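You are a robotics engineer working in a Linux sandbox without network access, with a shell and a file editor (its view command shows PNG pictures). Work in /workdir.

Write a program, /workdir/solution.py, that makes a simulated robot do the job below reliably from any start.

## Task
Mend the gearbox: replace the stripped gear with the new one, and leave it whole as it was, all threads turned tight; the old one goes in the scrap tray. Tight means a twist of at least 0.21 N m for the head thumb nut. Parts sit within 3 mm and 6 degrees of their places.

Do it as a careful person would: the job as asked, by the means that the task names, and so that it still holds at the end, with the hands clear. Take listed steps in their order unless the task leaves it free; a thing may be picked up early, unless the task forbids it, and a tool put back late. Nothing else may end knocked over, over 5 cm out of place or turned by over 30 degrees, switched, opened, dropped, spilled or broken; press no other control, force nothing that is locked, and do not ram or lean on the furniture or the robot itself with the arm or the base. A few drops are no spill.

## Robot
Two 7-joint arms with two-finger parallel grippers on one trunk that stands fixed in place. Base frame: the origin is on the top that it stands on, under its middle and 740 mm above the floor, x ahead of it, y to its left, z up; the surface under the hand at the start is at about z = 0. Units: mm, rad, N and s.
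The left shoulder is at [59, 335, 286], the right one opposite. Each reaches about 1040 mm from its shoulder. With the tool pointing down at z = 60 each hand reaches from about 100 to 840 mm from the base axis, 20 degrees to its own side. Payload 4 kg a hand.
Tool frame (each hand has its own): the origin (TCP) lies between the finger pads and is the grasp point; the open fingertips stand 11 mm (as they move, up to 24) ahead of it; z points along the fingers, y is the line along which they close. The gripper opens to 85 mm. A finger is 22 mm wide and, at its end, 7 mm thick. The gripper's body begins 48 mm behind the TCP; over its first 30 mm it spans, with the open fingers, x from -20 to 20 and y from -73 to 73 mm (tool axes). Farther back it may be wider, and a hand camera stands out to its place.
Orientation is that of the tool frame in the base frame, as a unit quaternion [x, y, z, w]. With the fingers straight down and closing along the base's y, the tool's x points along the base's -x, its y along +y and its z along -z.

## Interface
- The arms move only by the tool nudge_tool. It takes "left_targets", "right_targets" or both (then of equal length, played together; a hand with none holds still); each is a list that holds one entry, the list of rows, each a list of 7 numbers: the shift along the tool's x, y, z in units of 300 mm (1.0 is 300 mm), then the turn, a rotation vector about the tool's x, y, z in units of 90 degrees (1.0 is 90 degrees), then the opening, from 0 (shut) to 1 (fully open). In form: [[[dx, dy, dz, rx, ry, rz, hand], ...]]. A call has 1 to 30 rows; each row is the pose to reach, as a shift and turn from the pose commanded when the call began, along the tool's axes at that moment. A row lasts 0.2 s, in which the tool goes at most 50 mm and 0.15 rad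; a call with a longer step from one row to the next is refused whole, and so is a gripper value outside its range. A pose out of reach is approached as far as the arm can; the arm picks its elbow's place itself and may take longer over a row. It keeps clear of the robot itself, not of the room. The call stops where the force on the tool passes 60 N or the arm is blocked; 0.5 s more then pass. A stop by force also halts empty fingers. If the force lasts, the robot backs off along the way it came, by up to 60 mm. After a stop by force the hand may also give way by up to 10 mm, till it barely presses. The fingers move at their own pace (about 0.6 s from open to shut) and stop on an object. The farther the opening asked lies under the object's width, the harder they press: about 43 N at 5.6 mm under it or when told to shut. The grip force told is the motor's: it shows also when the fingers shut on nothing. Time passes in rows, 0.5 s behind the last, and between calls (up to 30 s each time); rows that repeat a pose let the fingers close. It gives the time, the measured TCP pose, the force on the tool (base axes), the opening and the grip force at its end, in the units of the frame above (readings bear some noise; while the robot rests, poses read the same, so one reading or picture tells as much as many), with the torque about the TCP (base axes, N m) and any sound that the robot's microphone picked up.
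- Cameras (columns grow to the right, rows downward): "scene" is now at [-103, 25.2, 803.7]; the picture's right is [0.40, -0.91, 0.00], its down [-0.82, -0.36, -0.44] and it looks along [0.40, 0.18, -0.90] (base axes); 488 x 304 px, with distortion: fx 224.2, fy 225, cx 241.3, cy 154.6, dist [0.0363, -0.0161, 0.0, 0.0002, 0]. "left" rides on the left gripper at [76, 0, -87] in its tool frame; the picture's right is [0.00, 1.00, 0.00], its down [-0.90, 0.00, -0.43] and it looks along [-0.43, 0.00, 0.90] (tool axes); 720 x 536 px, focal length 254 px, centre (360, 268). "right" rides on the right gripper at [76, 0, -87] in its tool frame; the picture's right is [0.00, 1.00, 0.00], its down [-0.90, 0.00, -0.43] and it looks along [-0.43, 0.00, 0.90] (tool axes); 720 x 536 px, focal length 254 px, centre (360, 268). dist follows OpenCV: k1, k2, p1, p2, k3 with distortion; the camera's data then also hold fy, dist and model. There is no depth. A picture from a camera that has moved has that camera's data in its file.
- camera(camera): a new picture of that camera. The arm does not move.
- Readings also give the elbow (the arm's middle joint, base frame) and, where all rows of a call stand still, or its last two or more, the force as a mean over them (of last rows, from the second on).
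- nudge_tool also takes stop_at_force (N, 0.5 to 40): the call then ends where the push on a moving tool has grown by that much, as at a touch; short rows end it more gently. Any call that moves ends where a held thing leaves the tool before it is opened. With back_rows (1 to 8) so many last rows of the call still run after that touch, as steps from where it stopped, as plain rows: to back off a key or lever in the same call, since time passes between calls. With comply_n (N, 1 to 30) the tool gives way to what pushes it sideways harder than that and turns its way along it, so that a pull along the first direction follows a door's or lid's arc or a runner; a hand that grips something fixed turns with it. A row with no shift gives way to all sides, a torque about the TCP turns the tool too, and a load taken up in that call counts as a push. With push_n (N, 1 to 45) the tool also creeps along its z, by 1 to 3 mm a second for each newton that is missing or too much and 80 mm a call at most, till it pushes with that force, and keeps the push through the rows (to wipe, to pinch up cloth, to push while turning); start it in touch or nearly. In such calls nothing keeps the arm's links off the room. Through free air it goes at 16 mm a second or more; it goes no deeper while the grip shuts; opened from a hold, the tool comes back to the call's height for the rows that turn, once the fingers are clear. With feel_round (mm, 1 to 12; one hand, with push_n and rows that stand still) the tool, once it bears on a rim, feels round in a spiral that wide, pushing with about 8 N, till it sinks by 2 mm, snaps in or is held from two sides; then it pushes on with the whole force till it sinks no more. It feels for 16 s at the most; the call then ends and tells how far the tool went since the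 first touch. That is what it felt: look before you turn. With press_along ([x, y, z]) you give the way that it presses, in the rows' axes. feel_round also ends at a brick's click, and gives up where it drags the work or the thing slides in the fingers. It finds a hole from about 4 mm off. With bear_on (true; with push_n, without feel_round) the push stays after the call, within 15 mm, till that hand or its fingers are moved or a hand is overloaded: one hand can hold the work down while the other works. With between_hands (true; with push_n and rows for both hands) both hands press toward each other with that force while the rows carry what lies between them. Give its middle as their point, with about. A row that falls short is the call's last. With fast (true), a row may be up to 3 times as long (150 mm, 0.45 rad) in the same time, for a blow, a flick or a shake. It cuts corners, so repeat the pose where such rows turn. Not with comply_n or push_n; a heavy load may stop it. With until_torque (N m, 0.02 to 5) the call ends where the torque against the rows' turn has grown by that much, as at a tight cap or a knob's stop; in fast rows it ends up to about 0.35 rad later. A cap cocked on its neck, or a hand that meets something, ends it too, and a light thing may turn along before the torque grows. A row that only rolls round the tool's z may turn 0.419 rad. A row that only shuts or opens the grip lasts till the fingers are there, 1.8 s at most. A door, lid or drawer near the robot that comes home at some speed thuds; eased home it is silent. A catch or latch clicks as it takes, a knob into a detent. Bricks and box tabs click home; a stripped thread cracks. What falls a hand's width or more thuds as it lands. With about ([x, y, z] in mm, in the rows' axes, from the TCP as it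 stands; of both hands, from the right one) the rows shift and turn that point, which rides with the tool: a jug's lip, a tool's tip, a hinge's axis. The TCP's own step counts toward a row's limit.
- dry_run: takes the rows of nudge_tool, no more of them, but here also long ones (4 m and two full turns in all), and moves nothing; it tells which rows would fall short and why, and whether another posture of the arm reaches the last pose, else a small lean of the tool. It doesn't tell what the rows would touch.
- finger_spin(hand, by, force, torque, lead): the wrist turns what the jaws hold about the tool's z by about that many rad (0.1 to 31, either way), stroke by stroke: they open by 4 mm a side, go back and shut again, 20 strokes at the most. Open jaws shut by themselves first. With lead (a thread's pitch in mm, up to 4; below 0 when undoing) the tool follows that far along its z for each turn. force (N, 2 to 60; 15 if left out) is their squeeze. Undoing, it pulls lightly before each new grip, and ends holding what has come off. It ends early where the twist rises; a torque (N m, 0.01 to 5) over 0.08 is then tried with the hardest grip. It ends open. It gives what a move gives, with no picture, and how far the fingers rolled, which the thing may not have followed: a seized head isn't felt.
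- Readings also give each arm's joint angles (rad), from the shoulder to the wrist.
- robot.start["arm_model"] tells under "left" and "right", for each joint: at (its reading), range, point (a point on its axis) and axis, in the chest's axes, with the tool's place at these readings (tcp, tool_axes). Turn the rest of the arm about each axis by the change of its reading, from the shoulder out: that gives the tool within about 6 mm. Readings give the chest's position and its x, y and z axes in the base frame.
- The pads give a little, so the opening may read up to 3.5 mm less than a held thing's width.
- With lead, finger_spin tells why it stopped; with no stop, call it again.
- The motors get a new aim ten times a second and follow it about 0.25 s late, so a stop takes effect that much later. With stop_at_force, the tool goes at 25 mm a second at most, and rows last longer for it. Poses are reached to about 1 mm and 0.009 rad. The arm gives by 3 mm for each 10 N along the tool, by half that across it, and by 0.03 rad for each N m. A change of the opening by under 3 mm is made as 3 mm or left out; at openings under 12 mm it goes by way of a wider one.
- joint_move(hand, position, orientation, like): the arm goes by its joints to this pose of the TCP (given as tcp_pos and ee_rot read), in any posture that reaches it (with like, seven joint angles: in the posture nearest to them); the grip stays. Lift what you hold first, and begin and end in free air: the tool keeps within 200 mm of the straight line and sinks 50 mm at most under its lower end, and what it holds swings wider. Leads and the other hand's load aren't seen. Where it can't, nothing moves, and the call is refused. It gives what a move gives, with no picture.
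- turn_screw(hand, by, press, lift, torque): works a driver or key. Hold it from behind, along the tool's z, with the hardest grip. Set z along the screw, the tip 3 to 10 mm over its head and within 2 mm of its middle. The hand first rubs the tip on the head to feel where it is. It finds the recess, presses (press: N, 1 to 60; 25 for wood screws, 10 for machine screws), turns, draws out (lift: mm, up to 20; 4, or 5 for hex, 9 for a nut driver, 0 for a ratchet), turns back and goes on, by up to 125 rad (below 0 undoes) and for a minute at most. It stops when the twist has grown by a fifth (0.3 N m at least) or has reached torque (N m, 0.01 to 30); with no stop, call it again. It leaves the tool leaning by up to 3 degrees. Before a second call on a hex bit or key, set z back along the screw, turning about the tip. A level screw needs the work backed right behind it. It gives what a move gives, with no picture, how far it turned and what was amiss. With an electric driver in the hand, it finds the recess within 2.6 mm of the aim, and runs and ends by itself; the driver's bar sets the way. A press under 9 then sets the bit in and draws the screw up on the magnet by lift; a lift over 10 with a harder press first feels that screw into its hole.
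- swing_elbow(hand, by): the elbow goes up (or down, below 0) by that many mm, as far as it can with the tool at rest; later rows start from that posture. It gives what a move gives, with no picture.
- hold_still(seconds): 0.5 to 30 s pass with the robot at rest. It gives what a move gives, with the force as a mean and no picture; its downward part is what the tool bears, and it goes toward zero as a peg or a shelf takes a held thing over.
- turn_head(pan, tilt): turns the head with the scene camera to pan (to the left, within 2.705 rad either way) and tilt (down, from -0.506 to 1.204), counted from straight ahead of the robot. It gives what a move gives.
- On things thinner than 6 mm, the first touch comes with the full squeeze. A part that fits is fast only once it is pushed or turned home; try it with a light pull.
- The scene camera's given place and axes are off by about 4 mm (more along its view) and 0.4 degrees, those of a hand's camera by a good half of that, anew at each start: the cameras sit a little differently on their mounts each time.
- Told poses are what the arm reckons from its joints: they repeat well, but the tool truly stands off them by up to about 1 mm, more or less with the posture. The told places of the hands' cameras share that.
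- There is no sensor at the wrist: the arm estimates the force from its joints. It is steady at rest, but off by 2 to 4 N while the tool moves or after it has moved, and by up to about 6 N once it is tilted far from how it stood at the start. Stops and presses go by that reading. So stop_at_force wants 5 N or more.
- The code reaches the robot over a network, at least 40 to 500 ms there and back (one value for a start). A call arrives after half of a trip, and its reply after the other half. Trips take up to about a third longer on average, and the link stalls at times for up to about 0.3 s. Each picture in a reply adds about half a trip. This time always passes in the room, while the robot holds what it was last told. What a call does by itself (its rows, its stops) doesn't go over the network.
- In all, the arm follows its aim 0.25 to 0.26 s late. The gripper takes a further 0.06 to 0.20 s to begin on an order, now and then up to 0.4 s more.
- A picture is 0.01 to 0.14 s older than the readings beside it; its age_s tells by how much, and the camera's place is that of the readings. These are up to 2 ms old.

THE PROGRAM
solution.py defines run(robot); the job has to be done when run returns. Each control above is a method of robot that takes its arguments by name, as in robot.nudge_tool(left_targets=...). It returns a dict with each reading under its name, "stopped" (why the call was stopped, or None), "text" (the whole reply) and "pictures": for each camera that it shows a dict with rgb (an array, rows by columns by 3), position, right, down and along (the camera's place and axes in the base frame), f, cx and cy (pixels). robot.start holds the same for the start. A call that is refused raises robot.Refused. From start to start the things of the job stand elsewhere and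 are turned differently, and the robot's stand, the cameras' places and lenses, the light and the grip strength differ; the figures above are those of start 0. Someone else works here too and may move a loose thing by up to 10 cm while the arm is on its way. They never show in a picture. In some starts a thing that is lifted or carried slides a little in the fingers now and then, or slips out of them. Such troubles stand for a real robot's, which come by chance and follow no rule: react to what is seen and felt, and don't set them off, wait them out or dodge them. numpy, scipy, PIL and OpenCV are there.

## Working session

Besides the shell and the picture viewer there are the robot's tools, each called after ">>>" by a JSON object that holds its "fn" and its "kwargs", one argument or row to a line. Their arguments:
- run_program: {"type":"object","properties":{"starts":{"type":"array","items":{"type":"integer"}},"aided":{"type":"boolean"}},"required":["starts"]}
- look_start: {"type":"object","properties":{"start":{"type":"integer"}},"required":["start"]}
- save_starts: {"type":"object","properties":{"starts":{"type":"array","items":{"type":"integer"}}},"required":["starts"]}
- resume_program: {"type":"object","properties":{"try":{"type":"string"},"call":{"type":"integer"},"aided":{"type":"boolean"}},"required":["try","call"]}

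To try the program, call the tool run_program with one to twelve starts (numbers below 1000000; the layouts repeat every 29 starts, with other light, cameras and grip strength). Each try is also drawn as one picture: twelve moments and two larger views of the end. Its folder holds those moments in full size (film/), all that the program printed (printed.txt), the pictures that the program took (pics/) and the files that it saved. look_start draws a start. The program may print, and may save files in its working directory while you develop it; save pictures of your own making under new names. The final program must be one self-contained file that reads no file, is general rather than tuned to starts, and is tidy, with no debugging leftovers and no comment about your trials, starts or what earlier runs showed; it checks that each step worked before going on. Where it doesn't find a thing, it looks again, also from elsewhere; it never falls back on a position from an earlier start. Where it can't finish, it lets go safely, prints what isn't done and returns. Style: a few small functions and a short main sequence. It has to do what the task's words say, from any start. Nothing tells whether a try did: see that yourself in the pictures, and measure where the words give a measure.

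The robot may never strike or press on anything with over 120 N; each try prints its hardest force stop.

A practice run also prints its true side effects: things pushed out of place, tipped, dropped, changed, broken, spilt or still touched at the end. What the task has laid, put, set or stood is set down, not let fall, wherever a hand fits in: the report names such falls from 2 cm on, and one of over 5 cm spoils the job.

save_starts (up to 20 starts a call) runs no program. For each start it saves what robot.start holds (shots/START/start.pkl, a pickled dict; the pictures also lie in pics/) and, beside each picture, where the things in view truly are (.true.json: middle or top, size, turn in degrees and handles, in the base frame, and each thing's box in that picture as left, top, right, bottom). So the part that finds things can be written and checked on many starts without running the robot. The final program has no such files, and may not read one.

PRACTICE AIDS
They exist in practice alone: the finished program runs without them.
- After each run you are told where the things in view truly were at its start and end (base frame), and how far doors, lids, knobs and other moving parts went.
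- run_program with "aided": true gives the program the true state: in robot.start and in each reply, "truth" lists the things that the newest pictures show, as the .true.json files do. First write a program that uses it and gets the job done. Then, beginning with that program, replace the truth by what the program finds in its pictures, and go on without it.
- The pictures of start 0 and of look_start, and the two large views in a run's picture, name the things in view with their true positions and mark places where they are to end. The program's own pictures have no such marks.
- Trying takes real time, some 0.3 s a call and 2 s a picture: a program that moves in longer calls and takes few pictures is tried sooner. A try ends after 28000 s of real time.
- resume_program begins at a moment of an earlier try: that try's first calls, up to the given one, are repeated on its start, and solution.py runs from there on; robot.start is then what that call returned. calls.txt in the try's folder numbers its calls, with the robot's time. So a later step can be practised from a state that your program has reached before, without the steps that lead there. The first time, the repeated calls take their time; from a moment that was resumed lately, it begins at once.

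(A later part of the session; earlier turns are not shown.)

```bash
cd /workdir; cat src/c_vision.py src/c2_map.py
```

```text
# ---------------------------------------------------------------- vision

def camera_pose(picture):
    pose = np.eye(4)
    pose[:3] = np.array([picture[key] for key in ('right', 'down', 'along', 'position')]).T
    return pose


def classify(log):
    """For each pixel, which of the colours it may have; brightness counts for less than hue."""
    brightness = log.mean(2)
    table = np.median(log[(brightness >= np.median(brightness)) & (np.ptp(log, axis=2) < 0.5)], 0)
    metric = np.eye(3) - 0.25
    pixels, tints = (log - table) @ metric, TINTS @ metric
    misses = np.sqrt(np.abs((pixels ** 2).sum(2, keepdims=True) - 2 * pixels @ tints.T + (tints ** 2).sum(1)))
    return (misses < misses.min(2, keepdims=True) + 0.25) | (np.arange(len(tints)) == HOLE)


class View:
    """One picture with the place of its camera; what the gripper hides is masked."""

    def __init__(self, picture, mount=np.eye(4), gripper=()):
        self.pose = camera_pose(picture) @ mount
        self.lens = np.array([[picture['f'], 0, picture['cx']], [0, picture['f'], picture['cy']], [0, 0, 1]])
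        self.rgb = cv2.GaussianBlur(np.asarray(picture['rgb'], np.float32), (0, 0), 0.6)
        self.log = np.log(self.rgb + 15)
        self.colours = classify(self.log)
        self.hidden = np.zeros(self.log.shape[:2], np.uint8)
        self.hidden[[0, -1]] = self.hidden[:, [0, -1]] = 1
        self.hide(gripper)

    def hide(self, shape):
        for _, vertices in shape:
            fill(self.hidden, self.project(vertices), 1, margin=2)

    def scale(self, pose):
        """Pixels to a mm at the height of a pose."""
        return self.lens[0, 0] / abs(self.pose[2, 3] - pose[2, 3])

    def project(self, points):
        rays = apply(inverse(self.pose), points) @ self.lens.T
        return rays[..., :2] / np.maximum(rays[..., 2:], 1) - 0.5


def fill(image, pixels, value, margin=0):
    hull = cv2.convexHull(np.clip(pixels * 16, -1e6, 1e6).astype(np.int32))
    cv2.fillConvexPoly(image, hull, value, shift=4)
    if margin:
        cv2.polylines(image, [hull], True, value, 2 * margin + 1, shift=4)


def lookup(image, pixels, *layer):
    """Nearest pixels of an image; outside it, those of its border."""
    column, row = (np.clip(np.rint(pixels[..., i]), 0, image.shape[1 - i] - 1).astype(int) for i in (0, 1))
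    return image[(row, column, *layer)]


def outline(view, shape, pose, spacing):
    """Points on the visible edges of a shape, their picture normals, and the colours inside and outside."""
    facing = np.sign(apply(inverse(pose), view.pose[:3, 3])[2])
    solids = sorted(shape, key=lambda solid: round((facing * solid[1][:, 2]).max(), 3))
    colours = np.array([BACKGROUND] + [list(COLOURS).index(colour) for colour, _ in solids])
    labels = np.zeros(view.hidden.shape, np.uint8)
    points, normals, owners = [], [], []
    for label, (_, vertices) in enumerate(solids, 1):
        pixels = view.project(apply(pose, vertices))
        fill(labels, pixels, label)
        hull = cv2.convexHull(pixels.astype(np.float32), returnPoints=False).ravel()
        sides = pixels[np.roll(hull, -1)] - pixels[hull]
        lengths = np.linalg.norm(sides, axis=1) + 1e-9
        ends = np.cumsum(lengths)
        count = int(np.clip(ends[-1] / spacing, 20, 200))
        marks = (np.arange(count) + 0.5) * ends[-1] / count
        side = np.searchsorted(ends, marks)
        back = ((ends[side] - marks) / lengths[side])[:, None]
        points.append(vertices[hull[side]] * back + vertices[np.roll(hull, -1)[side]] * (1 - back))
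        normals.append(sides[side, ::-1] * (1, -1) / lengths[side, None])
        owners.append(np.full(count, label))
    points, normals, owners = (np.concatenate(x) for x in (points, normals, owners))
    pixels = view.project(apply(pose, points))
    inner, outer = lookup(labels, pixels - 1.5 * normals), lookup(labels, pixels + 2.5 * normals)
    keep = (inner == owners) & (outer < owners) & (colours[owners] != colours[outer]) & (colours[owners] != BACKGROUND)
    return points[keep], normals[keep], colours[owners[keep]], colours[outer[keep]]


def rise(values, inside, outside):
    """What colour differences tell for an edge; steel may be lighter or darker than its background."""
    step = (values * (WEIGHTS[inside] - WEIGHTS[outside])).sum(-1)
    return np.where((inside == STEEL) & (outside == BACKGROUND), 6 * np.abs(step), step)


def contrast(view, pixels, normals, inside, outside, reach):
    """How well each edge point shows, from 0 to 1; nan where it is hidden."""
    inner, outer = pixels - reach * normals, pixels + reach * normals
    step = np.clip(rise(lookup(view.log, inner) - lookup(view.log, outer), inside, outside) / 0.5, 0, 1)
    return np.where(lookup(view.hidden, pixels), np.nan, step * lookup(view.colours, inner, inside))


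def rating(shown, inside, exposed):
    """How well an outline shows, from 0 to 1: the edges of each of its colours have to.

    Hidden edges count as missing where less than the share exposed is in sight.
    """
    members = (inside[:, None] == np.unique(inside)).astype(float)
    hits, due = np.nan_to_num(shown) @ members, np.maximum(np.isfinite(shown) @ members, exposed * members.sum(0))
    overall = hits.sum(-1, keepdims=True) / (due.sum(-1, keepdims=True) + 1)
    return np.sqrt(overall[..., 0] * ((hits + 3 * overall) / (due + 3)).min(-1, initial=1)) * (10 * np.sum(inside != STEEL) > len(inside))


def best_two(scores):
    """One score from those of several views, of which some may be poor."""
    return np.sort(scores, 0)[-2:].mean(0)


def around(radius, step):
    """Level offsets on a grid within a radius."""
    line = np.arange(-(radius // step), radius // step + 1) * step
    grid = np.stack(np.meshgrid(line, line, [0.0]), -1).reshape(-1, 3)
    return grid[np.linalg.norm(grid, axis=1) <= radius]


def scan(views, shape, poses, offsets, step, exposed=0.6):
    """Try the shape at each pose with each offset, then closer round the best ones; the top score and its pose."""
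    def rate(view, pose, edges, tried, few, reach):
        stride = max(1, len(edges[0]) // 16) if few else 1
        points, normals, inside, outside = (values[::stride] for values in edges)
        pixels = view.project(apply(pose, points) + tried[:, None])
        shown = contrast(view, pixels, normals, inside, outside, max(1.5, reach * view.scale(pose)))
        return rating(shown, inside, exposed) * (len(edges[0]) >= 12)

    def ranked(pose, outlines, tried, *how):
        scores = best_two([rate(view, pose, edges, tried, *how) for view, edges in zip(views, outlines)])
        return scores.max(), tried[np.argsort(-scores)]

    best = 0.0, poses[0]
    for pose in poses if len(offsets) else ():
        outlines = [outline(view, shape, pose, 2 * view.scale(pose)) for view in views]
        _, left = ranked(pose, outlines, offsets, True, 0.8 * step)
        _, left = ranked(pose, outlines, left[:100 + len(left) // 50], False, 0.8 * step)
        closer = (left[:20, None] + around(step / 2, step / 3)).reshape(-1, 3)
        score, left = ranked(pose, outlines, closer, False, 0.4 * step)
        if score > best[0]:
            best = float(score), shift(*left[0]) @ pose
    return best


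def find_edges(view, shape, pose, reach):
    """Search along the outline's normals: shape points, normals and the pixels of their edges."""
    points, normals, *colours = outline(view, shape, pose, 2.0)
    pixels = view.project(apply(pose, points))
    steps = np.arange(-reach - 1, reach + 1.01, 0.25)
    lines = (pixels[:, None] + steps[:, None] * normals[:, None]).astype(np.float32)
    if not len(lines):
        return points, normals, pixels
    profile = cv2.remap(view.rgb, lines, None, cv2.INTER_LINEAR)
    slope = rise(profile[:, :-8] - profile[:, 8:], *(colour[:, None] for colour in colours))
    steps = steps[4:-4]
    peak = (slope * (1 - 0.4 * (steps / reach) ** 2)).argmax(1)
    near = np.abs(steps - steps[peak, None]) <= 1.5
    mass = np.maximum(slope - 0.6 * slope[np.arange(len(peak)), peak, None], 0) * near + 1e-9
    edges = pixels + normals * ((mass * steps).sum(1) / mass.sum(1))[:, None]
    clear = ~lookup(view.hidden, lines).any(1)
    keep = clear & (contrast(view, edges, normals, *colours, 2) > 0.3)
    return points[keep], normals[keep], edges[keep]


def refine(views, shape, pose, slack, mount_slack=(0,) * 6):
    """Fit the shape's outline to the pictures; slack tells how far each of x, y, z and the turns may be off.

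    Gives the pose and the correction of the camera's mount.
    """
    slack = np.array([*slack, *mount_slack], float)
    free, values = slack > 0, np.zeros((slack > 0).sum())
    told = [view.pose for view in views]

    def unpack(values):
        by = np.zeros(12)
        by[free] = values * slack[free]
        return nudged(pose, by[:6]), nudged(np.eye(4), by[6:])

    def errors(values, edges):
        fitted, mount = unpack(values)
        gaps = []
        for view, camera, (points, normals, pixels) in zip(views, told, edges):
            view.pose = camera @ mount
            gaps.append(((view.project(apply(fitted, points)) - pixels) * normals).sum(1))
        gaps = np.concatenate(gaps)
        return np.r_[np.sign(gaps) * np.sqrt(np.log1p((gaps / 0.8) ** 2)), values]

    for reach in (6, 4, 2.5, 2):
        edges = [find_edges(view, shape, unpack(values)[0], reach) for view in views]
        values = least_squares(errors, values, args=(edges,), method='lm', xtol=1e-3).x
        errors(values, edges)
    return unpack(values)


def match(view, shape, pose, exposed=0.3):
    """The share of the visible outline that the picture confirms."""
    points, *edge = outline(view, shape, pose, 2.0)
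    return float(rating(contrast(view, view.project(apply(pose, points)), *edge, 2), edge[1], exposed))


def track(view, shape, pose, period, offsets=around(8, 1.3), lift=0.0, exposed=0.6):
    """Measure a shape that is about at pose plus one of the offsets; how well it matches, and its pose."""
    turns = range(-9, 10, 3) if period else [0]
    _, pose = scan([view], shape, [nudged(pose, [0, 0, 0, 0, 0, yaw]) for yaw in turns], offsets, 1.3, exposed)
    pose, _ = refine([view], shape, pose, (3, 3, lift, 0, 0, 4 * bool(period)))
    return match(view, shape, pose, exposed), pose


def locate(views, thing, place):
    """How well a thing matches that lies in any way at about a place, and its pose."""
    shape, found = thing.shape, []
    offsets = np.concatenate([around(20, 4) + (0, 0, z) for z in range(0, 48, 4)])
    for tumble in TUMBLES:
        level = abs(tumble[2, 2]) > 0.7
        leans = [turn()] + [turn(z=yaw) @ turn(x=20) @ turn(z=-yaw) for yaw in range(0, 360 * level, 60)]
        turns = [turn(z=yaw) @ lean @ tumble @ shift(z=-span(shape)[1] / 2)
                 for yaw in range(0, (thing.period or 1) if level else 360, 10) for lean in leans]
        _, pose = scan(views, shape, [shift(*place, -span(shape, pose)[0]) @ pose for pose in turns], offsets, 4)
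        pose, _ = refine(views, shape, pose, (5, 5, 5, 10, 10, 10))
        if thing.reversible and tilt_of(pose) > 90:
            pose = pose @ turn(x=180) @ shift(z=-span(shape)[1])
        found.append((best_two([match(view, shape, pose) for view in views]), pose))
    return max(found, key=lambda found: found[0])


# ---------------------------------------------------------------- height map

CELL = 2.0
GRID = np.stack(np.meshgrid(np.arange(-100, 700, CELL), np.arange(-600, 600, CELL), [0.0]), -1)[:, :, 0]


def cells(points):
    return (points[..., :2] - GRID[0, 0, :2]) / CELL


def relief(shape):
    """The height of the solids over each cell."""
    heights = np.zeros(GRID.shape[:2], np.float32)
    for _, vertices in sorted(shape, key=lambda solid: solid[1][:, 2].max()):
        fill(heights, cells(vertices), vertices[:, 2].max())
    return heights


def brush(radius):
    return cv2.getStructuringElement(cv2.MORPH_ELLIPSE, (2 * round(radius / CELL) + 1,) * 2)


def sunk(heights, points):
    """How far the deepest of the points lies under the heights."""
    return float((lookup(heights, cells(points)) - points[:, 2]).max())


def bare_table(view, known):
    """The cells that a picture shows as one stretch of smooth, pale table, known things aside."""
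    view.hide(known)
    pixels, smooth = view.project(GRID), cv2.GaussianBlur(view.log, (0, 0), 0.8)
    seen = lookup(view.hidden, pixels) == 0
    tint = lookup(smooth, pixels)
    flat = seen & (lookup(np.hypot(*np.gradient(smooth.mean(2))), pixels) < 0.022)
    pale = flat & (tint.mean(2) > np.percentile(tint[flat].mean(1), 90) - 0.5)
    bare = pale & (np.ptp(tint - np.median(tint[pale], 0), axis=2) < 0.1)
    _, patches = cv2.connectedComponents(cv2.morphologyEx(bare.astype(np.uint8), cv2.MORPH_OPEN, brush(12)))
    return patches == np.bincount(patches.ravel())[1:].argmax() + 1


def clutter_heights(views, known):
    """Whatever is neither table nor known is taken to rise steeply from its edge."""
    free = np.any([bare_table(view, known) for view in views], 0) | (cv2.dilate(relief(known), brush(10)) > 0)
    free = cv2.morphologyEx(free.astype(np.uint8), cv2.MORPH_CLOSE, brush(15))
    depth = CELL * cv2.distanceTransform(1 - free, cv2.DIST_L2, 5)
    return np.where(free, 0, np.minimum(15 + 1.4 * depth, 200)).astype(np.float32)
```

```bash
cd /workdir; cat src/d_hand.py
```

```text
# ---------------------------------------------------------------- hand

class Setback(Exception):
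    """A step did not work out and may be tried again."""


def heading_of(pose):
    return wrap(yaw_of(pose) + 180)


def jaws(opening):
    """Fingers and palm in the tool's frame."""
    tip, solids = tip_ahead(opening), [box('black', 19, 64, -80, -50)]
    for side in (1, -1):
        solids += [box('black', 11, 3.8, tip - 38, tip, shift(y=side * (opening / 2 + 3.6))),
                   box('black', 14, 14, -60, tip - 33, shift(y=side * (opening / 2 + 15)))]
    return solids


SPARE = 12.0    # the jaws open this much wider than a part
HAND_LENGTH = 310.0     # from the wrist to the TCP
WRIST = [box('black', 38, 38, -300, -85), box('black', 30, 22, -115, -75, shift(68))]


def steps(start, goal, length):
    """Poses along the straight way from start to goal, each short enough for a row."""
    way = change(start, goal)
    count = max(1, math.ceil(np.linalg.norm(way[:3]) / length), math.ceil(np.linalg.norm(way[3:]) / 8))
    return [nudged(start, way * k / count) for k in range(1, count + 1)]


class Hand:
    """One arm; pose is where it is told to be, measured where it reads."""

    def __init__(self, robot, side):
        self.robot, self.side = robot, side
        self.held = self.offset = None
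        self.read(robot.start)
        self.pose, self.opening = self.measured, 85.0
        self.camera = inverse(self.measured) @ camera_pose(robot.start['pictures'][side])
        self.mount = np.eye(4)
        self.shoulder = np.array(robot.start['arm_model'][side]['point'][1][:2])

    def read(self, reply):
        self.text = reply['text']
        self.width = reply[self.side + '_gripper_width']
        self.joints = reply[self.side + '_joint angles']
        rotation = Rotation.from_quat(reply[self.side + '_ee_rot']).as_rotvec(degrees=True)
        self.measure(shift(*reply[self.side + '_tcp_pos']) @ turn(*rotation))
        return reply

    def measure(self, pose):
        self.measured = pose
        if self.held:
            self.held.pose = pose @ self.offset

    def look(self):
        picture = self.robot.camera(camera=self.side)['pictures'][self.side]
        self.measure(camera_pose(picture) @ inverse(self.camera))
        return View(picture, self.mount, placed(jaws(self.width), self.measured))

    def call(self, control, **arguments):
        """Use a control that moves the arm by itself."""
        try:
            reply = self.read(getattr(self.robot, control)(hand=self.side, **arguments))
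        except self.robot.Refused as refusal:
            raise Setback(f'{control} was refused: {refusal}')
        self.pose = self.measured
        return reply

    def spin(self, until, **how):
        """Turn a nut stroke by stroke until the reply tells of the end; the turns made, or None."""
        turns = 0.0
        for _ in range(8):
            turns += abs(self.call('finger_spin', **how)['fingers rolled']) / math.tau
            if until in self.text:
                return turns
            if turns > THREAD_TURNS + 2:
                break
        return None

    def rows(self, path):
        """The poses as nudge_tool takes them; turns go on past a half turn without a jump."""
        rows, before = [], np.zeros(3)
        for move in inverse(self.pose) @ np.array(path):
            rotation = rotvec(move)
            if np.linalg.norm(rotation - before) > 180:
                rotation *= 1 - 360 / np.linalg.norm(rotation)
            rows.append([*move[:3, 3] / 300, *rotation / 90, self.opening / 85])
            before = rotation
        return {self.side + '_targets': [np.array(rows).tolist()]}

    def follow(self, path, **options):
        """Play the poses as rows; True if a touch ended the way."""
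        for first in range(0, len(path), 22):
            part, width = path[first:first + 22], self.width
            reply = self.read(self.robot.nudge_tool(**self.rows(part), **options))
            if self.held and self.opening == 0 and self.width < width - 4:
                self.held.lost, name, self.held = True, self.held.name, None
                self.pose = self.measured if reply['stopped'] else part[-1]
                raise Setback(f'the {name} slipped out of the fingers')
            if 'changed by as much' in self.text:
                way = part[-1][:3, 3] - self.pose[:3, 3]
                self.pose = shift(*way * (way @ (self.measured - self.pose)[:3, 3]) / (way @ way)) @ self.pose
                return True
            if reply['stopped'] or 'out of reach' in self.text:
                self.pose = self.measured
                raise Setback(reply['stopped'] or 'a pose was out of reach')
            self.pose = nudged(part[-1], 0.25 * change(part[-1], self.measured))
        return False

    def move(self, goal, length=25.0, **options):
        return self.follow(steps(self.pose, goal, length), **options)

    def feel(self, rise, force):
        """Go straight up or down until the force has grown by so much; True at a touch."""
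        return self.move(shift(z=rise) @ self.pose, 4.0, stop_at_force=force)

    def grip(self, opening):
        self.opening = min(85.0, opening)
        self.follow([self.pose])

    def hold(self, part):
        self.held, self.offset, self.opening = part, inverse(self.measured) @ part.pose, 0

    def release(self):
        self.held = None
        self.grip(self.width + SPARE)

    def bottom(self):
        """The height of the lowest point of the hand and its load."""
        return span(self.shape(), self.measured)[0]

    def righted(self):
        """The tool's pose at heading 0 that stands the load on the origin, as upright as the hand can lean."""
        grasp, shape = inverse(self.offset), self.shape(self.width + SPARE)
        axis = np.cross(grasp[:3, 2], (0, 0, -1))
        for lean in range(60, 0, -5):
            pose = turn(*axis * max(0, 180 - tilt_of(grasp) - lean) / (np.linalg.norm(axis) + 1e-9)) @ grasp
            if span(shape, pose)[0] > span(self.held.shape, pose @ self.offset)[0] - 4:
                break
        return shift(z=-span(shape, pose)[0]) @ turn(z=-heading_of(pose)) @ pose

    def stance(self, pose):
        """Bearing and distance of the wrist from the shoulder, and the heading counted from that bearing."""
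        x, y = (pose @ shift(z=-HAND_LENGTH))[:2, 3] - self.shoulder
        bearing = math.degrees(math.atan2(y, x))
        return np.array([bearing, math.hypot(x, y), 171 + wrap(heading_of(pose) - bearing - 171)])

    def strain(self, pose):
        """How near a pose brings the elbow and the last joint to their ends."""
        _, distance, roll = self.stance(pose)
        return max(0, 400 - distance, distance - 680) + 4 * max(0, 30 - roll, roll - 290)

    def way(self, goal):
        """Poses from here to a goal; the wrist keeps off the shoulder and rolls within its range."""
        def frame(bearing, distance, roll):
            return shift(*self.shoulder) @ turn(z=bearing) @ shift(distance) @ turn(z=roll)

        start, end = self.stance(self.pose), self.stance(goal)
        roll = 171 - math.degrees(self.joints[4] + self.joints[6])
        start[2] = roll + wrap(start[2] - roll)
        first, last = inverse(frame(*start)) @ self.pose, inverse(frame(*end)) @ goal
        count = max(len(steps(self.pose, goal, 20)), math.ceil(abs(end[2] - start[2]) / 8))
        shares = np.linspace(0, 1, count + 1)
        stances = start + np.outer(shares, end - start)
        stances[:, 1] = 1 / ((1 - shares) / start[1] + shares / end[1])
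        return [frame(*stance) @ nudged(first, share * change(first, last)) for share, stance in zip(shares, stances)]

    def reaches(self, path):
        return 'short' not in self.robot.dry_run(**self.rows(path[::-1 - len(path) // 29][::-1]))['text']

    def rest_at(self, pose, posture):
        """Go by the joints to a pose in free air."""
        self.call('joint_move', position=pose[:3, 3].tolist(), like=posture,
                  orientation=Rotation.from_matrix(pose[:3, :3]).as_quat().tolist())

    def shape(self, opening=None):
        """The hand and its load in the tool's frame."""
        return jaws(opening or self.width) + WRIST + (placed(self.held.shape, self.offset) if self.held else [])
```

```bash
cd /workdir; cat src/e_bench.py
```

```text
# ---------------------------------------------------------------- bench

LOOKOUTS = [shift(x, y, 330) @ tool(yaw, 28) for x, y, yaw in (
    (290, 200, 70), (290, 20, 90), (290, -150, 90), (250, 330, 0), (430, 200, 30), (220, -280, 90))]
POSTURE = [0.0, 0.4, -0.4, 1.8, -0.3, 0.8, 1.9]
PARKED = shift(330, -480, 430) @ tool(0), [-0.9, 0.2, -0.3, 1.4, 0.0, 1.5, 2.0]
PROBES = [np.array([x, y, 0, 0, 0, yaw]) for x, y, yaw in (
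    (0, 0, 0), (0, 0, 0), (1.2, 0, 0.8), (-1.2, 0, -0.8), (0, 1.2, 1.6), (0, -1.2, -1.6),
    (1.6, 1.6, 0.4), (-1.6, -1.6, -0.4), (1.6, -1.6, 2.4), (-1.6, 1.6, -2.4))]
SEEN = 0.55


class Bench:
    """What is known about the table, and the moves of the working hand over it."""

    def __init__(self, robot):
        self.robot, self.hand, self.other = robot, Hand(robot, 'left'), Hand(robot, 'right')
        self.old, self.new = make_gear('stripped gear', 'tan'), make_gear('new gear', 'green')
        self.stack = make_stack()
        self.built = [self.old, *self.stack]
        whole = PLATE + [solid for part in self.built for solid in placed(part.shape, shift(z=part.seat))]
        self.gearbox, self.tray = Thing('gearbox', whole, 360), Thing('scrap tray', TRAY, 90)
        self.clutter, self.heading, self.grip = None, 90.0, None

    # Seeing

    def survey(self):
        """Find the gearbox, the new gear and the tray, and map what else stands about."""
        self.other.rest_at(*PARKED)
        self.hand.rest_at(LOOKOUTS[0], POSTURE)
        scores, views = dict.fromkeys((self.gearbox, self.new, self.tray), SEEN), []
        for lookout in LOOKOUTS:
            self.hand.move(lookout)
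            views.append(self.hand.look())
            for thing in scores:
                poses = [at_height(shift(*lookout[:3, 3]), 0) @ turn(z=yaw) for yaw in range(0, thing.period or 1, 10)]
                _, pose = scan(views[-1:], thing.shape, poses, around(300, 5), 5)
                score, pose = track(views[-1], thing.shape, pose, thing.period, around(20, 1.3))
                if score > scores[thing]:
                    scores[thing], thing.pose, thing.lost = score, pose, False
            if len(views) >= 3 and not any(thing.lost for thing in scores):
                break
        else:
            raise Setback('not found: ' + ', '.join(thing.name for thing in scores if thing.lost))
        views += self.calibrate()
        bases = [disc('steel', 60, 0, 200, shift(*arm['point'][0][:2]))
                 for arm in (self.robot.start['arm_model'][side] for side in ('left', 'right'))]
        known = [solid for thing in scores for solid in placed(thing.shape, thing.pose)]
        self.clutter = np.maximum(clutter_heights(views, known), relief(bases))

    def calibrate(self):
        """Measure the mast from several sides, and with it how the camera sits on the hand."""
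        box, views = self.gearbox, []
        self.hand.mount, self.heading = np.eye(4), 90 + wrap(yaw_of(box.pose) - 90, 180)
        for yaw, pitch in ((self.heading, 30), (0, 0), (110, 0), (215, 0)):
            self.hand.move(shift(*box.pose[:2, 3], 195) @ tool(yaw, pitch))
            views.append(self.hand.look())
            if pitch:
                _, box.pose = max((track(views[0], box.shape, box.pose @ turn(z=half), 360) for half in (0, 180)),
                                  key=lambda found: found[0])
        box.pose, self.hand.mount = refine(views, box.shape, box.pose, (5, 5, 5, 0, 0, 3), (2, 2, 3, 0.3, 0.3, 0.3))
        if min(match(view, box.shape, box.pose) for view in views) < 0.45:
            raise Setback('the gearbox does not show clearly')
        box.pose, self.heading = at_height(box.pose, 0), 90 + wrap(yaw_of(box.pose) - 90, 180)
        for part in self.built:
            part.pose, part.lost = box.pose @ shift(z=part.seat), False
        return views

    def on_mast(self, part):
        return apart(part.pose, self.gearbox.pose) < 4 and part.pose[2, 3] < MAST_TOP and tilt_of(part.pose) < 20

    def heights(self, but=None):
        """The height of all that is known, but for one thing and what the hand holds."""
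        solids = placed(FRAME, self.gearbox.pose)
        for thing in (self.tray, self.new, *self.built):
            if not thing.lost and thing not in (but, self.hand.held):
                solids += placed(TRAY_WALLS if thing is self.tray else thing.shape, thing.pose)
        return np.maximum(self.clutter, relief(solids))

    def spot(self, view, thing, lying, radius):
        """Where within a radius a thing that lies like this fits the picture best."""
        places = lying[:3, 3] + around(radius, 4)
        places = places[lookup(self.clutter, cells(places)) < 30]
        if thing.lost:
            places[:, 2] -= span(thing.shape, lying)[0]
        if thing.lost and thing.seat:
            places[:, 2] += lookup(self.heights(), cells(places))
        places = places[np.linalg.norm(places[:, :2] - self.gearbox.pose[:2, 3], axis=1) > 20]
        period = thing.period if abs(lying[2, 2]) > 0.7 else 360
        yaws = np.arange(-period / 2, period / 2, 10) if period else [0]
        poses = [nudged(lying, [0, 0, 0, 0, 0, yaw]) for yaw in yaws]
        _, pose = scan([view], thing.shape, poses, places - lying[:3, 3], 4)
        return track(view, thing.shape, pose, period)

    def spot_on_mast(self, view, part):
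        """How far down the mast a part is, and how it is turned."""
        shape, top = part.shape, part.seat + span(part.shape)[1]
        if top < MAST_TOP:
            shape = [solid for solid in shape if solid[0] != 'hole']
            view.hide(placed([disc('steel', 5, top, MAST_TOP)], self.gearbox.pose))
        pose = shift(*self.gearbox.pose[:2, 3], part.pose[2, 3]) @ turn(z=yaw_of(part.pose))
        if part.lost:
            poses = [at_height(pose, z) @ turn(z=yaw) for yaw in range(0, part.period or 1, 10)
                     for z in (part.seat, PIN_TOP, MAST_SHOULDER, MAST_TOP) if z >= part.seat]
            _, pose = scan([view], shape, poses, around(0, 1), 3, exposed=0.4)
        score, pose = track(view, shape, pose, part.period, around(0, 1), lift=4, exposed=0.4)
        pose[:3, 3] = *self.gearbox.pose[:2, 3], part.seat if abs(pose[2, 3] - part.seat) < part.play else pose[2, 3]
        return score, pose

    def look_for(self, thing):
        """A new picture in which the other loose parts are masked."""
        view = self.hand.look()
        for other in (self.new, *self.built):
            if other is not thing and not other.lost and not self.on_mast(other):
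                view.hide(placed(other.shape, other.pose))
        return view

    def see(self, thing):
        """Measure a thing anew, which may have been moved; it counts as lost if it does not show."""
        view = self.look_for(thing)
        if self.on_mast(thing):
            score, pose = self.spot_on_mast(view, thing)
        else:
            score, pose = track(view, thing.shape, thing.pose, thing.period)
            score, pose = max((score + 0.05, pose), self.spot(view, thing, thing.pose, 115), key=lambda found: found[0])
        thing.lost = score < SEEN
        if not thing.lost:
            thing.pose = pose
        return not thing.lost

    def look_from(self, goal, thing):
        """A list with the picture from a pose, empty if the hand can't get there."""
        if not self.hand.reaches(self.route(goal)):
            return []
        self.travel(goal)
        return [self.look_for(thing)]

    def study(self, part, place):
        """Measure from three sides how a part lies at about a place."""
        heading = heading_of(self.handiest([shift(*place, 100) @ tool(yaw, 30) for yaw in ALL_ROUND])[0])
        views = [view for x, y in ((20, 80), (100, 0), (20, -80))
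                 for view in self.look_from(shift(*place, 90) @ turn(z=heading) @ shift(x, y) @ tool(0, 30), part)]
        score, pose = locate(views, part, place) if len(views) > 1 else (0, part.pose)
        if tilt_of(pose) < 5 and pose[2, 3] < 4:
            pose = shift(*pose[:2, 3]) @ turn(z=yaw_of(pose))
        return score, pose

    def search(self, thing):
        """Look for a lost thing from over where it was, then from the lookouts."""
        above = [shift(*thing.pose[:2, 3], 220) @ tool(yaw, 30) for yaw in (self.heading, 0)]
        here = shift(*thing.pose[:2, 3]) @ turn(z=yaw_of(thing.pose))
        for lookout, radius in [(pose, 200) for pose in above] + [(pose, 500) for pose in LOOKOUTS]:
            for view in self.look_from(lookout, thing):
                found = [self.spot(view, thing, here @ way, radius) for way in TUMBLES[:3 if thing.seat else 1]]
                score, pose = max(found, key=lambda found: found[0] - tilt_of(found[1]) / 1000)
                if thing.seat:
                    on_mast = self.spot_on_mast(view, thing)
                    if on_mast[0] > 0.85 * score:
                        score, pose = on_mast
                    elif score > 0.8 * SEEN:
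                        score, pose = self.study(thing, apply(pose, np.array([0, 0, span(thing.shape)[1] / 2]))[:2])
                if score > SEEN:
                    thing.pose, thing.lost = pose, False
                    return
        raise Setback(f'the {thing.name} is not to be seen')

    # Moving

    def route(self, goal):
        """The way to the goal, or to as low over it as is clear; a load is carried no higher than need be."""
        hand, heights = self.hand, np.maximum(cv2.dilate(self.heights(), brush(12)), 32) + 8
        way, bulk = hand.way(goal), cloud(hand.shape())
        floors = [pose[2, 3] + sunk(heights, apply(pose, bulk)) for pose in way]
        needs = maximum_filter1d(floors, 3)
        ahead = np.maximum.accumulate(needs[::-1])[::-1]
        levels = np.minimum(np.maximum.accumulate(needs), ahead) if hand.held else np.maximum(ahead, np.array(way)[:, 2, 3])
        first, *middle, last = map(at_height, way, levels)
        corners = [hand.pose, first, first, *middle, last, last, at_height(goal, max(floors[-1], goal[2, 3]))]
        return [pose for leg in zip(corners, corners[1:]) for pose in steps(*leg, 25)]

    def travel(self, goal):
        self.hand.follow(self.route(goal))

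    def choose(self, poses, opening, heights):
        """The first of the tool's poses that is clear and in reach."""
        bulk, failed = cloud(self.hand.shape(opening), 4), []
        for pose in poses:
            if sunk(heights, apply(pose, bulk)) < 1 and all(np.abs(change(pose, other) / (4, 4, 4, 1, 1, 1)).max() > 12 for other in failed):
                if self.hand.reaches([*self.route(pose), pose]):
                    return pose
                failed.append(pose)
        raise Setback('no pose of the hand is clear and in reach')

    def handiest(self, poses):
        """The poses that point down enough, the easiest first; at the mast, those with the usual heading."""
        def cost(pose):
            askew = abs(wrap(heading_of(pose) - self.heading))
            if apart(pose, self.gearbox.pose) < 20:
                return askew
            return self.hand.strain(pose) + 0.3 * askew + 300 * abs(pose[2, 1])

        return sorted((pose for pose in poses if tilt_of(pose) > 115), key=cost)

    def grasp(self, part):
        """Choose the first of a part's grips that can be had; the tool's pose in the frame of the part."""
        heights = self.heights(part)
        for self.grip in part.grips:
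            with suppress(Setback):
                pose = self.choose(self.handiest(part.pose @ self.grip.poses), self.grip.width + SPARE, heights)
                return inverse(part.pose) @ pose
        raise Setback(f'the fingers cannot get at the {part.name}')

    def reach(self, part):
        """Bring the open jaws round a part, looking again on the way."""
        for _ in range(6):
            if part.lost:
                self.search(part)
            expected, grasp = part.pose, self.grasp(part)
            self.hand.grip(self.grip.width + SPARE)
            self.travel(expected @ grasp)
            if self.see(part) and np.abs(change(expected, part.pose)).max() < 8:
                break
        else:
            raise Setback(f'the {part.name} does not stay in view')
        goal = part.pose @ grasp
        self.hand.move(at_height(goal, self.hand.pose[2, 3]))
        if self.hand.feel(goal[2, 3] - self.hand.pose[2, 3], 10) and self.hand.pose[2, 3] > goal[2, 3] + 4:
            raise Setback(f'the fingers met something on the way to the {part.name}')

    def take(self, part):
        if self.hand.held is not part:
            self.reach(part)
            self.hand.grip(0)
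            if abs(self.hand.width - self.grip.width) > 3.5:
                raise Setback(f'the fingers missed the {part.name}')
            self.hand.hold(part)

    def take_upright(self, part):
        """Take a part by its first grip; one that has tumbled or is hemmed in is laid aside first."""
        for _ in range(4):
            self.take(part)
            if self.grip is part.grips[0] and tilt_of(part.pose) < 3:
                return
            self.lay_aside(part)
        raise Setback(f'the {part.name} does not come to stand upright')

    def lift_off(self, part):
        if self.on_mast(part) and self.hand.feel(MAST_TOP + 8 - part.pose[2, 3], 15):
            raise Setback(f'the {part.name} sticks on the mast')

    def lower(self, floor, force=6):
        """Let the load down until it touches; how far above the floor it then is."""
        self.hand.feel(floor - 6 - self.hand.bottom(), force)
        return self.hand.bottom() - floor

    def release(self):
        self.hand.release()
        self.travel(self.hand.pose)

    def set_down(self, part, floor):
        if self.lower(floor) > 6:
            raise Setback(f'something is under the {part.name}')
        part.lost = tilt_of(part.pose) > 5
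        part.pose = shift(*part.pose[:2, 3], floor) @ turn(z=yaw_of(part.pose))
        self.hand.release()
        self.hand.move(self.hand.pose @ shift(z=-20))
        self.travel(self.hand.pose)
        if part.lost or not self.see(part):
            self.search(part)

    # Steps of the job

    def unscrew(self, nut):
        self.reach(nut)
        if self.hand.spin('come off', by=-25, force=30, lead=-1.0) is None:
            raise Setback('the nut does not come off')
        nut.pose = self.hand.measured @ inverse(nut.grips[0].poses[0])
        self.hand.hold(nut)

    def lay_aside(self, part):
        """Put a part on a free patch of the table beside the gearbox, as upright as the hand can turn it."""
        self.take(part)
        self.lift_off(part)
        middle = apply(shift(*self.gearbox.pose[:2, 3]) @ turn(z=self.heading), np.array([-150, 50, 0]))
        places = middle + sorted(around(300, 12), key=np.linalg.norm)
        righted = self.hand.righted()
        turns = np.array([turn(z=self.heading - yaw) @ righted for yaw in range(0, 360, 30)])
        poses = (self.handiest(shift(*place) @ turns)[rank] for rank in (0, 2, 4) for place in places)
        obstacles = cv2.dilate(self.heights(), brush(30))
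        self.travel(self.choose(poses, self.hand.width + SPARE, obstacles))
        self.set_down(part, 0)

    def in_tray(self, gear):
        return np.abs((inverse(self.tray.pose) @ gear.pose)[:3, 3]).max() < 25

    def scrap(self, gear):
        self.take_upright(gear)
        self.lift_off(gear)
        for _ in range(5):
            if self.tray.lost:
                self.search(self.tray)
            expected = self.tray.pose
            turns = np.array([turn(z=self.heading + yaw) for yaw in ALL_ROUND]) @ self.hand.righted()
            poses = self.handiest(shift(*expected[:2, 3], TRAY_FLOOR) @ turns)
            self.travel(self.choose(poses, self.hand.width + SPARE, self.heights()))
            if self.see(self.tray) and apart(expected, self.tray.pose) < 6:
                break
        self.set_down(gear, TRAY_FLOOR)
        if not (self.see(self.tray) and self.in_tray(gear)):
            raise Setback('the stripped gear is not in the tray')

    def over_seat(self, part):
        """The tool's pose that has the held part over its seat, at its present height."""
        heading = self.heading
        if part.period:
            heading += wrap(yaw_of(self.gearbox.pose) + heading_of(inverse(self.hand.offset)) - heading, part.period)
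        return shift(*self.gearbox.pose[:2, 3], self.hand.bottom()) @ turn(z=heading) @ self.hand.righted()

    def slide_on(self, part):
        """Let the held part down the mast; where it catches, try a little to the side."""
        if not self.on_mast(part):
            self.travel(self.over_seat(part))
        for probe in PROBES:
            if part.pose[2, 3] > MAST_TOP - 15:
                score, pose = track(self.hand.look(), part.shape, part.pose, part.period, lift=1, exposed=0.3)
                if score > SEEN:
                    part.pose = pose
                    self.hand.hold(part)
            self.hand.move(nudged(self.hand.pose, change(self.hand.measured, self.over_seat(part)) + probe))
            if self.lower(part.seat, 8) < 4:
                return
            self.hand.feel(4, 15)
        raise Setback(f'the {part.name} does not go down to its seat')

    def seated(self, part):
        error = change(self.gearbox.pose @ shift(z=part.seat), part.pose)
        return self.on_mast(part) and abs(error[2]) < 5 and (not part.period or abs(wrap(error[5], part.period)) < 2.5)

    def fit(self, part):
        for _ in range(4):
            self.take_upright(part)
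            self.slide_on(part)
            self.release()
            if self.see(part) and self.seated(part):
                return
        raise Setback(f'the {part.name} does not sit right')

    def screw_on(self, nut):
        if self.on_mast(nut):
            self.unscrew(nut)
        nut.seat = THREAD_START
        self.fit(nut)
        self.reach(nut)
        turns = self.hand.spin('rose to the torque', by=25, force=20, lead=1.0, torque=0.35)
        self.release()
        if turns is None or abs(turns - THREAD_TURNS) > 1.3:
            raise Setback('the nut does not get tight at the end of its thread')

    def let_go(self):
        """Stand down what the hand holds, open it and lift it clear."""
        part = self.hand.held
        if part:
            try:
                self.lay_aside(part)
            except Setback:
                if self.hand.held:
                    self.lower(0)
        self.hand.release()
        with suppress(Setback):
            self.hand.move(at_height(self.hand.pose, max(300, self.hand.pose[2, 3])))
        if self.hand.pose[2, 3] < 200:
            raise Setback('the hand does not come clear')
        self.hand.rest_at(LOOKOUTS[0], POSTURE)

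    def attempt(self, step, *things):
        """Do a step of the job, starting it anew after a setback; True once it has worked."""
        for retry in range(6):
            try:
                if retry:
                    self.let_go()
                step(*things)
                return True
            except Setback as setback:
                print('Setback:', setback)
                for thing in things:
                    thing.lost = thing is not self.hand.held
        return False


def run(robot):
    bench = Bench(robot)
    *stack, nut = bench.stack
    plan = [(bench.survey,), (bench.unscrew, nut),
            *((bench.lay_aside, part) for part in (nut, *reversed(stack))),
            (bench.scrap, bench.old),
            *((bench.fit, part) for part in (bench.new, *stack)),
            (bench.screw_on, nut)]
    while plan and bench.attempt(*plan[0]):
        plan.pop(0)
    with suppress(Setback):
        bench.let_go()
    for step, *things in plan:
        print('Not done:', step.__name__.replace('_', ' '), *(thing.name for thing in things))
    if not plan:
        print('The gearbox is mended.')
```

```bash
cd /workdir; cat /tmp/s7.py; cat dev/harness.py; cat dev/droptest.py; cat dev/inject.py; cat dev/ed.py; ls; ls tries | tail -30
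```

```text
exec(open('/tmp/s1.py').read().split("if __name__")[0])
from multiprocessing import Pool
def job(e):
    n,name,t=e['wide']; b,T=bench_at(S,e); th=T[name]; v=b.look_for(th); t0=time.time()
    here = shift(*th.pose[:2, 3]) @ turn(z=yaw_of(th.pose))
    found = [b.spot(v, th, here @ way, 200) for way in TUMBLES]
    s,p=max(found,key=lambda f:f[0]); c=apply(p,np.array([0,0,HT[name]/2])); m=b.spot_on_mast(v,th)[0]
    d=np.linalg.norm((c-t['centre'])[:2]); px=v.project(np.array(t['centre'],float)); hid=lookup(v.hidden,px)
    return (e['run'][-2:],name[:5],t['tilt'],n),f"s{s:.2f} d{d:3.0f} m{m:.2f} {'H' if hid else ' '} far{np.linalg.norm(here[:2,3]-t['centre'][:2]):3.0f}",d<20 and s>0.44, d>20 and s>.44
with Pool(2) as P: R=P.map(job,[e for e in entries('026_*') if 'wide' in e and e['wide'][2]],1)
for k,g in itertools.groupby(R,lambda r:r[0]):
    g=list(g)
    if not g[0][2] or any(r[3] for r in g): print(*k[:3],' | '.join(r[1] for r in g))
print(len(R))

# ---- dev harness
import pickle, builtins, traceback, time, sys
_f = open('verbose.txt', 'w'); _LOG = []; _S = dict(t=0, truth=[], bench=None)
def log(*a):
    _f.write(f"{_S['t']:6.1f} " + ' '.join(str(x) for x in a) + '\n'); _f.flush()
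def print(*a):
    log(*a)
    if a[0] == 'Not done:' and _S.setdefault('nd', a) != a: return
    builtins.print(f"{_S['t']:.0f}", ' '.join(str(x) for x in a)[:150])
np.set_printoptions(precision=1, suppress=True, linewidth=200)
_H = {'new gear': 23, 'stripped gear': 23, 'bearing block': 12, 'swash plate': 18, 'rotor head': 30, 'shaft collar': 14, 'thumb nut': 13, 'scrap tray': 26}
def _true(thing):
    for t in _S['truth']:
        if t['name'].endswith(thing.name) and 'centre' in t:
            mid = (thing.pose @ shift(0, -5 * (thing.name == 'swash plate'), _H[thing.name] / 2))[:3, 3]
            return f"true {t['centre']} {t['yaw']} tilt {t['tilt']} ERR {mid - t['centre']} {wrap(yaw_of(thing.pose) - t['yaw'], thing.period or 1e-9):.1f}"
    return 'no truth'
def _p(pose): return f"{pose[:3, 3]} y{yaw_of(pose):.1f} t{tilt_of(pose):.0f}"
_read = Hand.read
def read(self, reply):
    _S['t'] = reply['clock']
    extra = [l[:110] for l in reply['text'].split('\n') if not l.startswith(('left_', 'right_', 'chest', 'head pan', 'clock', 'stops so far', 'left joints', 'right joints'))]
    r = _read(self, reply)
    if not reply.get('pictures'): log('      .', self.side[0], self.measured[:3, 3], f'h{heading_of(self.measured):.0f} p{180 - tilt_of(self.measured):.0f} w{self.width}', 'F', reply[self.side + '_wrist_force'], 'q', np.array(self.joints), extra or '')
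    return r
Hand.read = read
_look = Hand.look
def look(self):
    m = self.measured; v = _look(self); h = self; self = _S['bench']; log('    settle', change(m, h.measured), 'err', change(h.pose, h.measured))
    st = {t.name: (t.pose.copy() if t.pose is not None else None, t.lost) for t in (self.gearbox, self.tray, self.new, *self.built)}
    _LOG.append(dict(t=_S['t'], pic=_S['pic'], truth=_S['truth'], tool=h.measured.copy(), width=h.width, mount=h.mount, state=st, held=h.held and h.held.name, by='/'.join(f.name for f in traceback.extract_stack()[-6:-1] if f.name in ('see', 'study', 'search', 'survey', 'calibrate', 'slide_on'))))
    return v
Hand.look = look
_View = View.__init__
def _vinit(self, picture, *a):
    p = dict(picture); p['rgb'] = cv2.imencode('.png', np.asarray(p['rgb']))[1]; _S['pic'] = p; _View(self, picture, *a)
View.__init__ = _vinit
_track = track
def track(view, shape, pose, period, *a, **k):
    s, p = _track(view, shape, pose, period, *a, **k); log(f'    track #{len(_LOG) - 1} {s:.2f}', _p(p))
    h = _S['bench'].hand.held
    if h and shape is h.shape: q, h.pose = h.pose, p; log('    held', change(q, p), _true(h)); h.pose = q
    return s, p
_see = Bench.see
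def see(self, thing, *a):
    r = _see(self, thing, *a); log('   see', thing.name, r, _p(thing.pose), _true(thing)); return r
Bench.see = see
_study = Bench.study
def study(self, part, place):
    n = len(_LOG); t = time.time(); s, p = _study(self, part, place); q, part.pose = part.pose, p
    log(f'   study #{n} {s:.2f}', part.name, np.array(place), _p(p), _true(part), f'{time.time() - t:.0f}s'); part.pose = q
    for e in _LOG[n:]: e['study'] = n, part.name, place
    return s, p
Bench.study = study
_grasp = Bench.grasp
def grasp(self, part):
    r = _grasp(self, part); log('   grip', part.grips.index(self.grip), f'lean {180 - tilt_of(part.pose @ r):.0f}'); return r
Bench.grasp = grasp
def _wrap(name):
    f = getattr(Bench, name)
    def g(self, *a, **k):
        _S['bench'] = self; log(name.upper(), *(x.name for x in a if isinstance(x, Thing))); r = f(self, *a, **k)
        if name == 'lower': log('   lower ->', round(r, 1))
        if name == 'survey': log('   box', _p(self.gearbox.pose), 'mount', change(np.eye(4), self.hand.mount))
        return r
    g.__name__ = name; setattr(Bench, name, g)
for _n in ('survey', 'unscrew', 'lay_aside', 'scrap', 'fit', 'screw_on', 'let_go', 'search', 'take', 'slide_on', 'lower'): _wrap(_n)
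_run = run
class _Robot:
    def __init__(self, robot): self._r = robot
    def __getattr__(self, n): return getattr(self._r, n)
    def camera(self, **k):
        r = self._r.camera(**k); _S['truth'] = r.get('truth', []); return r
def run(robot):
    t0 = time.time(); robot = _Robot(robot)
    try: _run(robot)
    except Exception: builtins.print(traceback.format_exc()[-700:]); log(traceback.format_exc())
    log('wall', time.time() - t0)
    pickle.dump((_LOG, _S['bench'].clutter), open('log.pkl', 'wb'))

# ---- drop test: every part is dropped once in a random way and has to be stood up again
def _truth_of(robot, part):
    for cam in ('scene', 'left', 'right'):
        robot.camera(camera=cam)
        for t in _S['truth']:
            if t['name'].endswith(part.name) and 'centre' in t: return t
def _where(bench, t): return t and f"{(np.array(t['centre']) - bench.gearbox.pose[:3, 3]).round().astype(int)} t{t['tilt']}"
def _drop(bench, part, rng):
    hand = bench.hand
    if hand.held is not part: bench.take_upright(part)
    bench.lift_off(part)
    for _ in range(60):
        a, r = np.radians(rng.uniform(110, 290)), rng.uniform(50, 190)
        if rng.random() < 0.25: tip = turn()
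        elif rng.random() < 0.5 and part.period != 180: tip = turn(y=-rng.uniform(50, 100))
        else: tip = turn(x=rng.choice([-1, 1]) * rng.uniform(35, 70))
        goal = shift(*bench.gearbox.pose[:2, 3] + r * np.array([np.cos(a), np.sin(a)]), rng.uniform(60, 110)) @ turn(z=rng.uniform(0, 150)) @ tip @ hand.righted()
        if hand.reaches(bench.route(goal)): break
    bench.travel(goal); hand.held = None; hand.grip(85); part.lost = True
    bench.robot.hold_still(seconds=2)
def _recover(bench, part):
    bench.take_upright(part); bench.lay_aside(part)
def _run(robot):
    global print
    bench = Bench(robot); rng = np.random.default_rng(int(robot.start['pictures']['left']['rgb'].sum()))
    notes = []
    def print(*a): log(*a); notes.append(str(a[-1]).replace('the ', '')[:22])
    if not (bench.attempt(bench.survey) and bench.attempt(bench.unscrew, bench.stack[-1])): return builtins.print(notes)
    for part in (*reversed(bench.built), bench.new):
        if not bench.attempt(lambda part: _drop(bench, part, rng), part): return builtins.print('no drop', part.name, notes)
        a = _where(bench, _truth_of(robot, part)); log('DROPPED', part.name, a); t = _S['t']; notes.clear()
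        try: bench.let_go()
        except Setback: pass
        ok = bench.attempt(lambda part: _recover(bench, part), part)
        end = _truth_of(robot, part); log('RESULT', part.name, ok, _where(bench, end))
        builtins.print(part.name[:9], a, 'OK' if ok else 'FAIL', end and end['tilt'], f"{_S['t'] - t:.0f}s", *dict.fromkeys(notes))
        if not ok:
            try: bench.let_go()
            except Setback: pass

# ---- fault injection: lets the part go in a few of the carries
_follow = Hand.follow
N_DROPS = 3
def follow(self, path, **options):
    if 'rng' not in _S:
        _S['rng'] = np.random.default_rng(int(abs(sum(self.robot.start['left_tcp_pos'])) * 10) + int(self.robot.start['pictures']['left']['rgb'].sum()) % 1000)
        _S['plan'] = set(_S['rng'].choice(12, N_DROPS, replace=False).tolist()); _S['carry'] = -1
    if self.held and self.opening == 0 and not options and len(path) > 8 and sys._getframe(1).f_code.co_name == 'travel':
        _S['carry'] += 1
        if _S['carry'] in _S['plan']:
            moving = [k for k in range(1, len(path) - 1) if np.abs(change(path[k - 1], path[k])[:3]).max() > 2]
            k = int(_S['rng'].choice(moving)); part = self.held; w = self.width
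            first = max(0, k - 6)
            if first: _follow(self, path[:first])
            rows = self.rows(path[first:k + 2]); r = rows['left_targets'][0]
            for row in r[k - 1 - first:]: row[6] = (w + 12) / 85
            self.read(self.robot.nudge_tool(**rows)); self.pose = self.measured
            at = (path[k] @ self.offset)[:3, 3]
            self.robot.hold_still(seconds=2)
            out = None
            for cam in ('scene', 'left', 'right'):
                self.robot.camera(camera=cam)
                out = out or next((t for t in _S['truth'] if t['name'].endswith(part.name) and 'centre' in t), None)
            print('DROP', part.name, 'from', at - _S['bench'].gearbox.pose[:3, 3], '->', out and (np.array(out['centre']) - _S['bench'].gearbox.pose[:3, 3], out['tilt']))
            self.width = w
            _follow(self, [self.pose])
            return _follow(self, path[k + 2:] or [self.pose])
    return _follow(self, path, **options)
Hand.follow = follow
def sub(path, old, new):
    s=open(path).read(); assert s.count(old)==1,(path,old,s.count(old)); open(path,'w').write(s.replace(old,new))
def between(path, a, b, new):
    s=open(path).read(); assert s.count(a)==1,(a,s.count(a)); i=s.index(a); j=s.index(b,i+1) if b else len(s); open(path,'w').write(s[:i]+new+s[j:])
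A,B,C,M,D,E=('/workdir/src/'+f for f in 'a_head.py b_models.py c_vision.py c2_map.py d_hand.py e_bench.py'.split())
a.txt
b.txt
build.sh
dev
l.png
m.png
old
pics
runs
shots
solution.py
src
start0
tab.pyls: cannot access 'tries': No such file or directory
```

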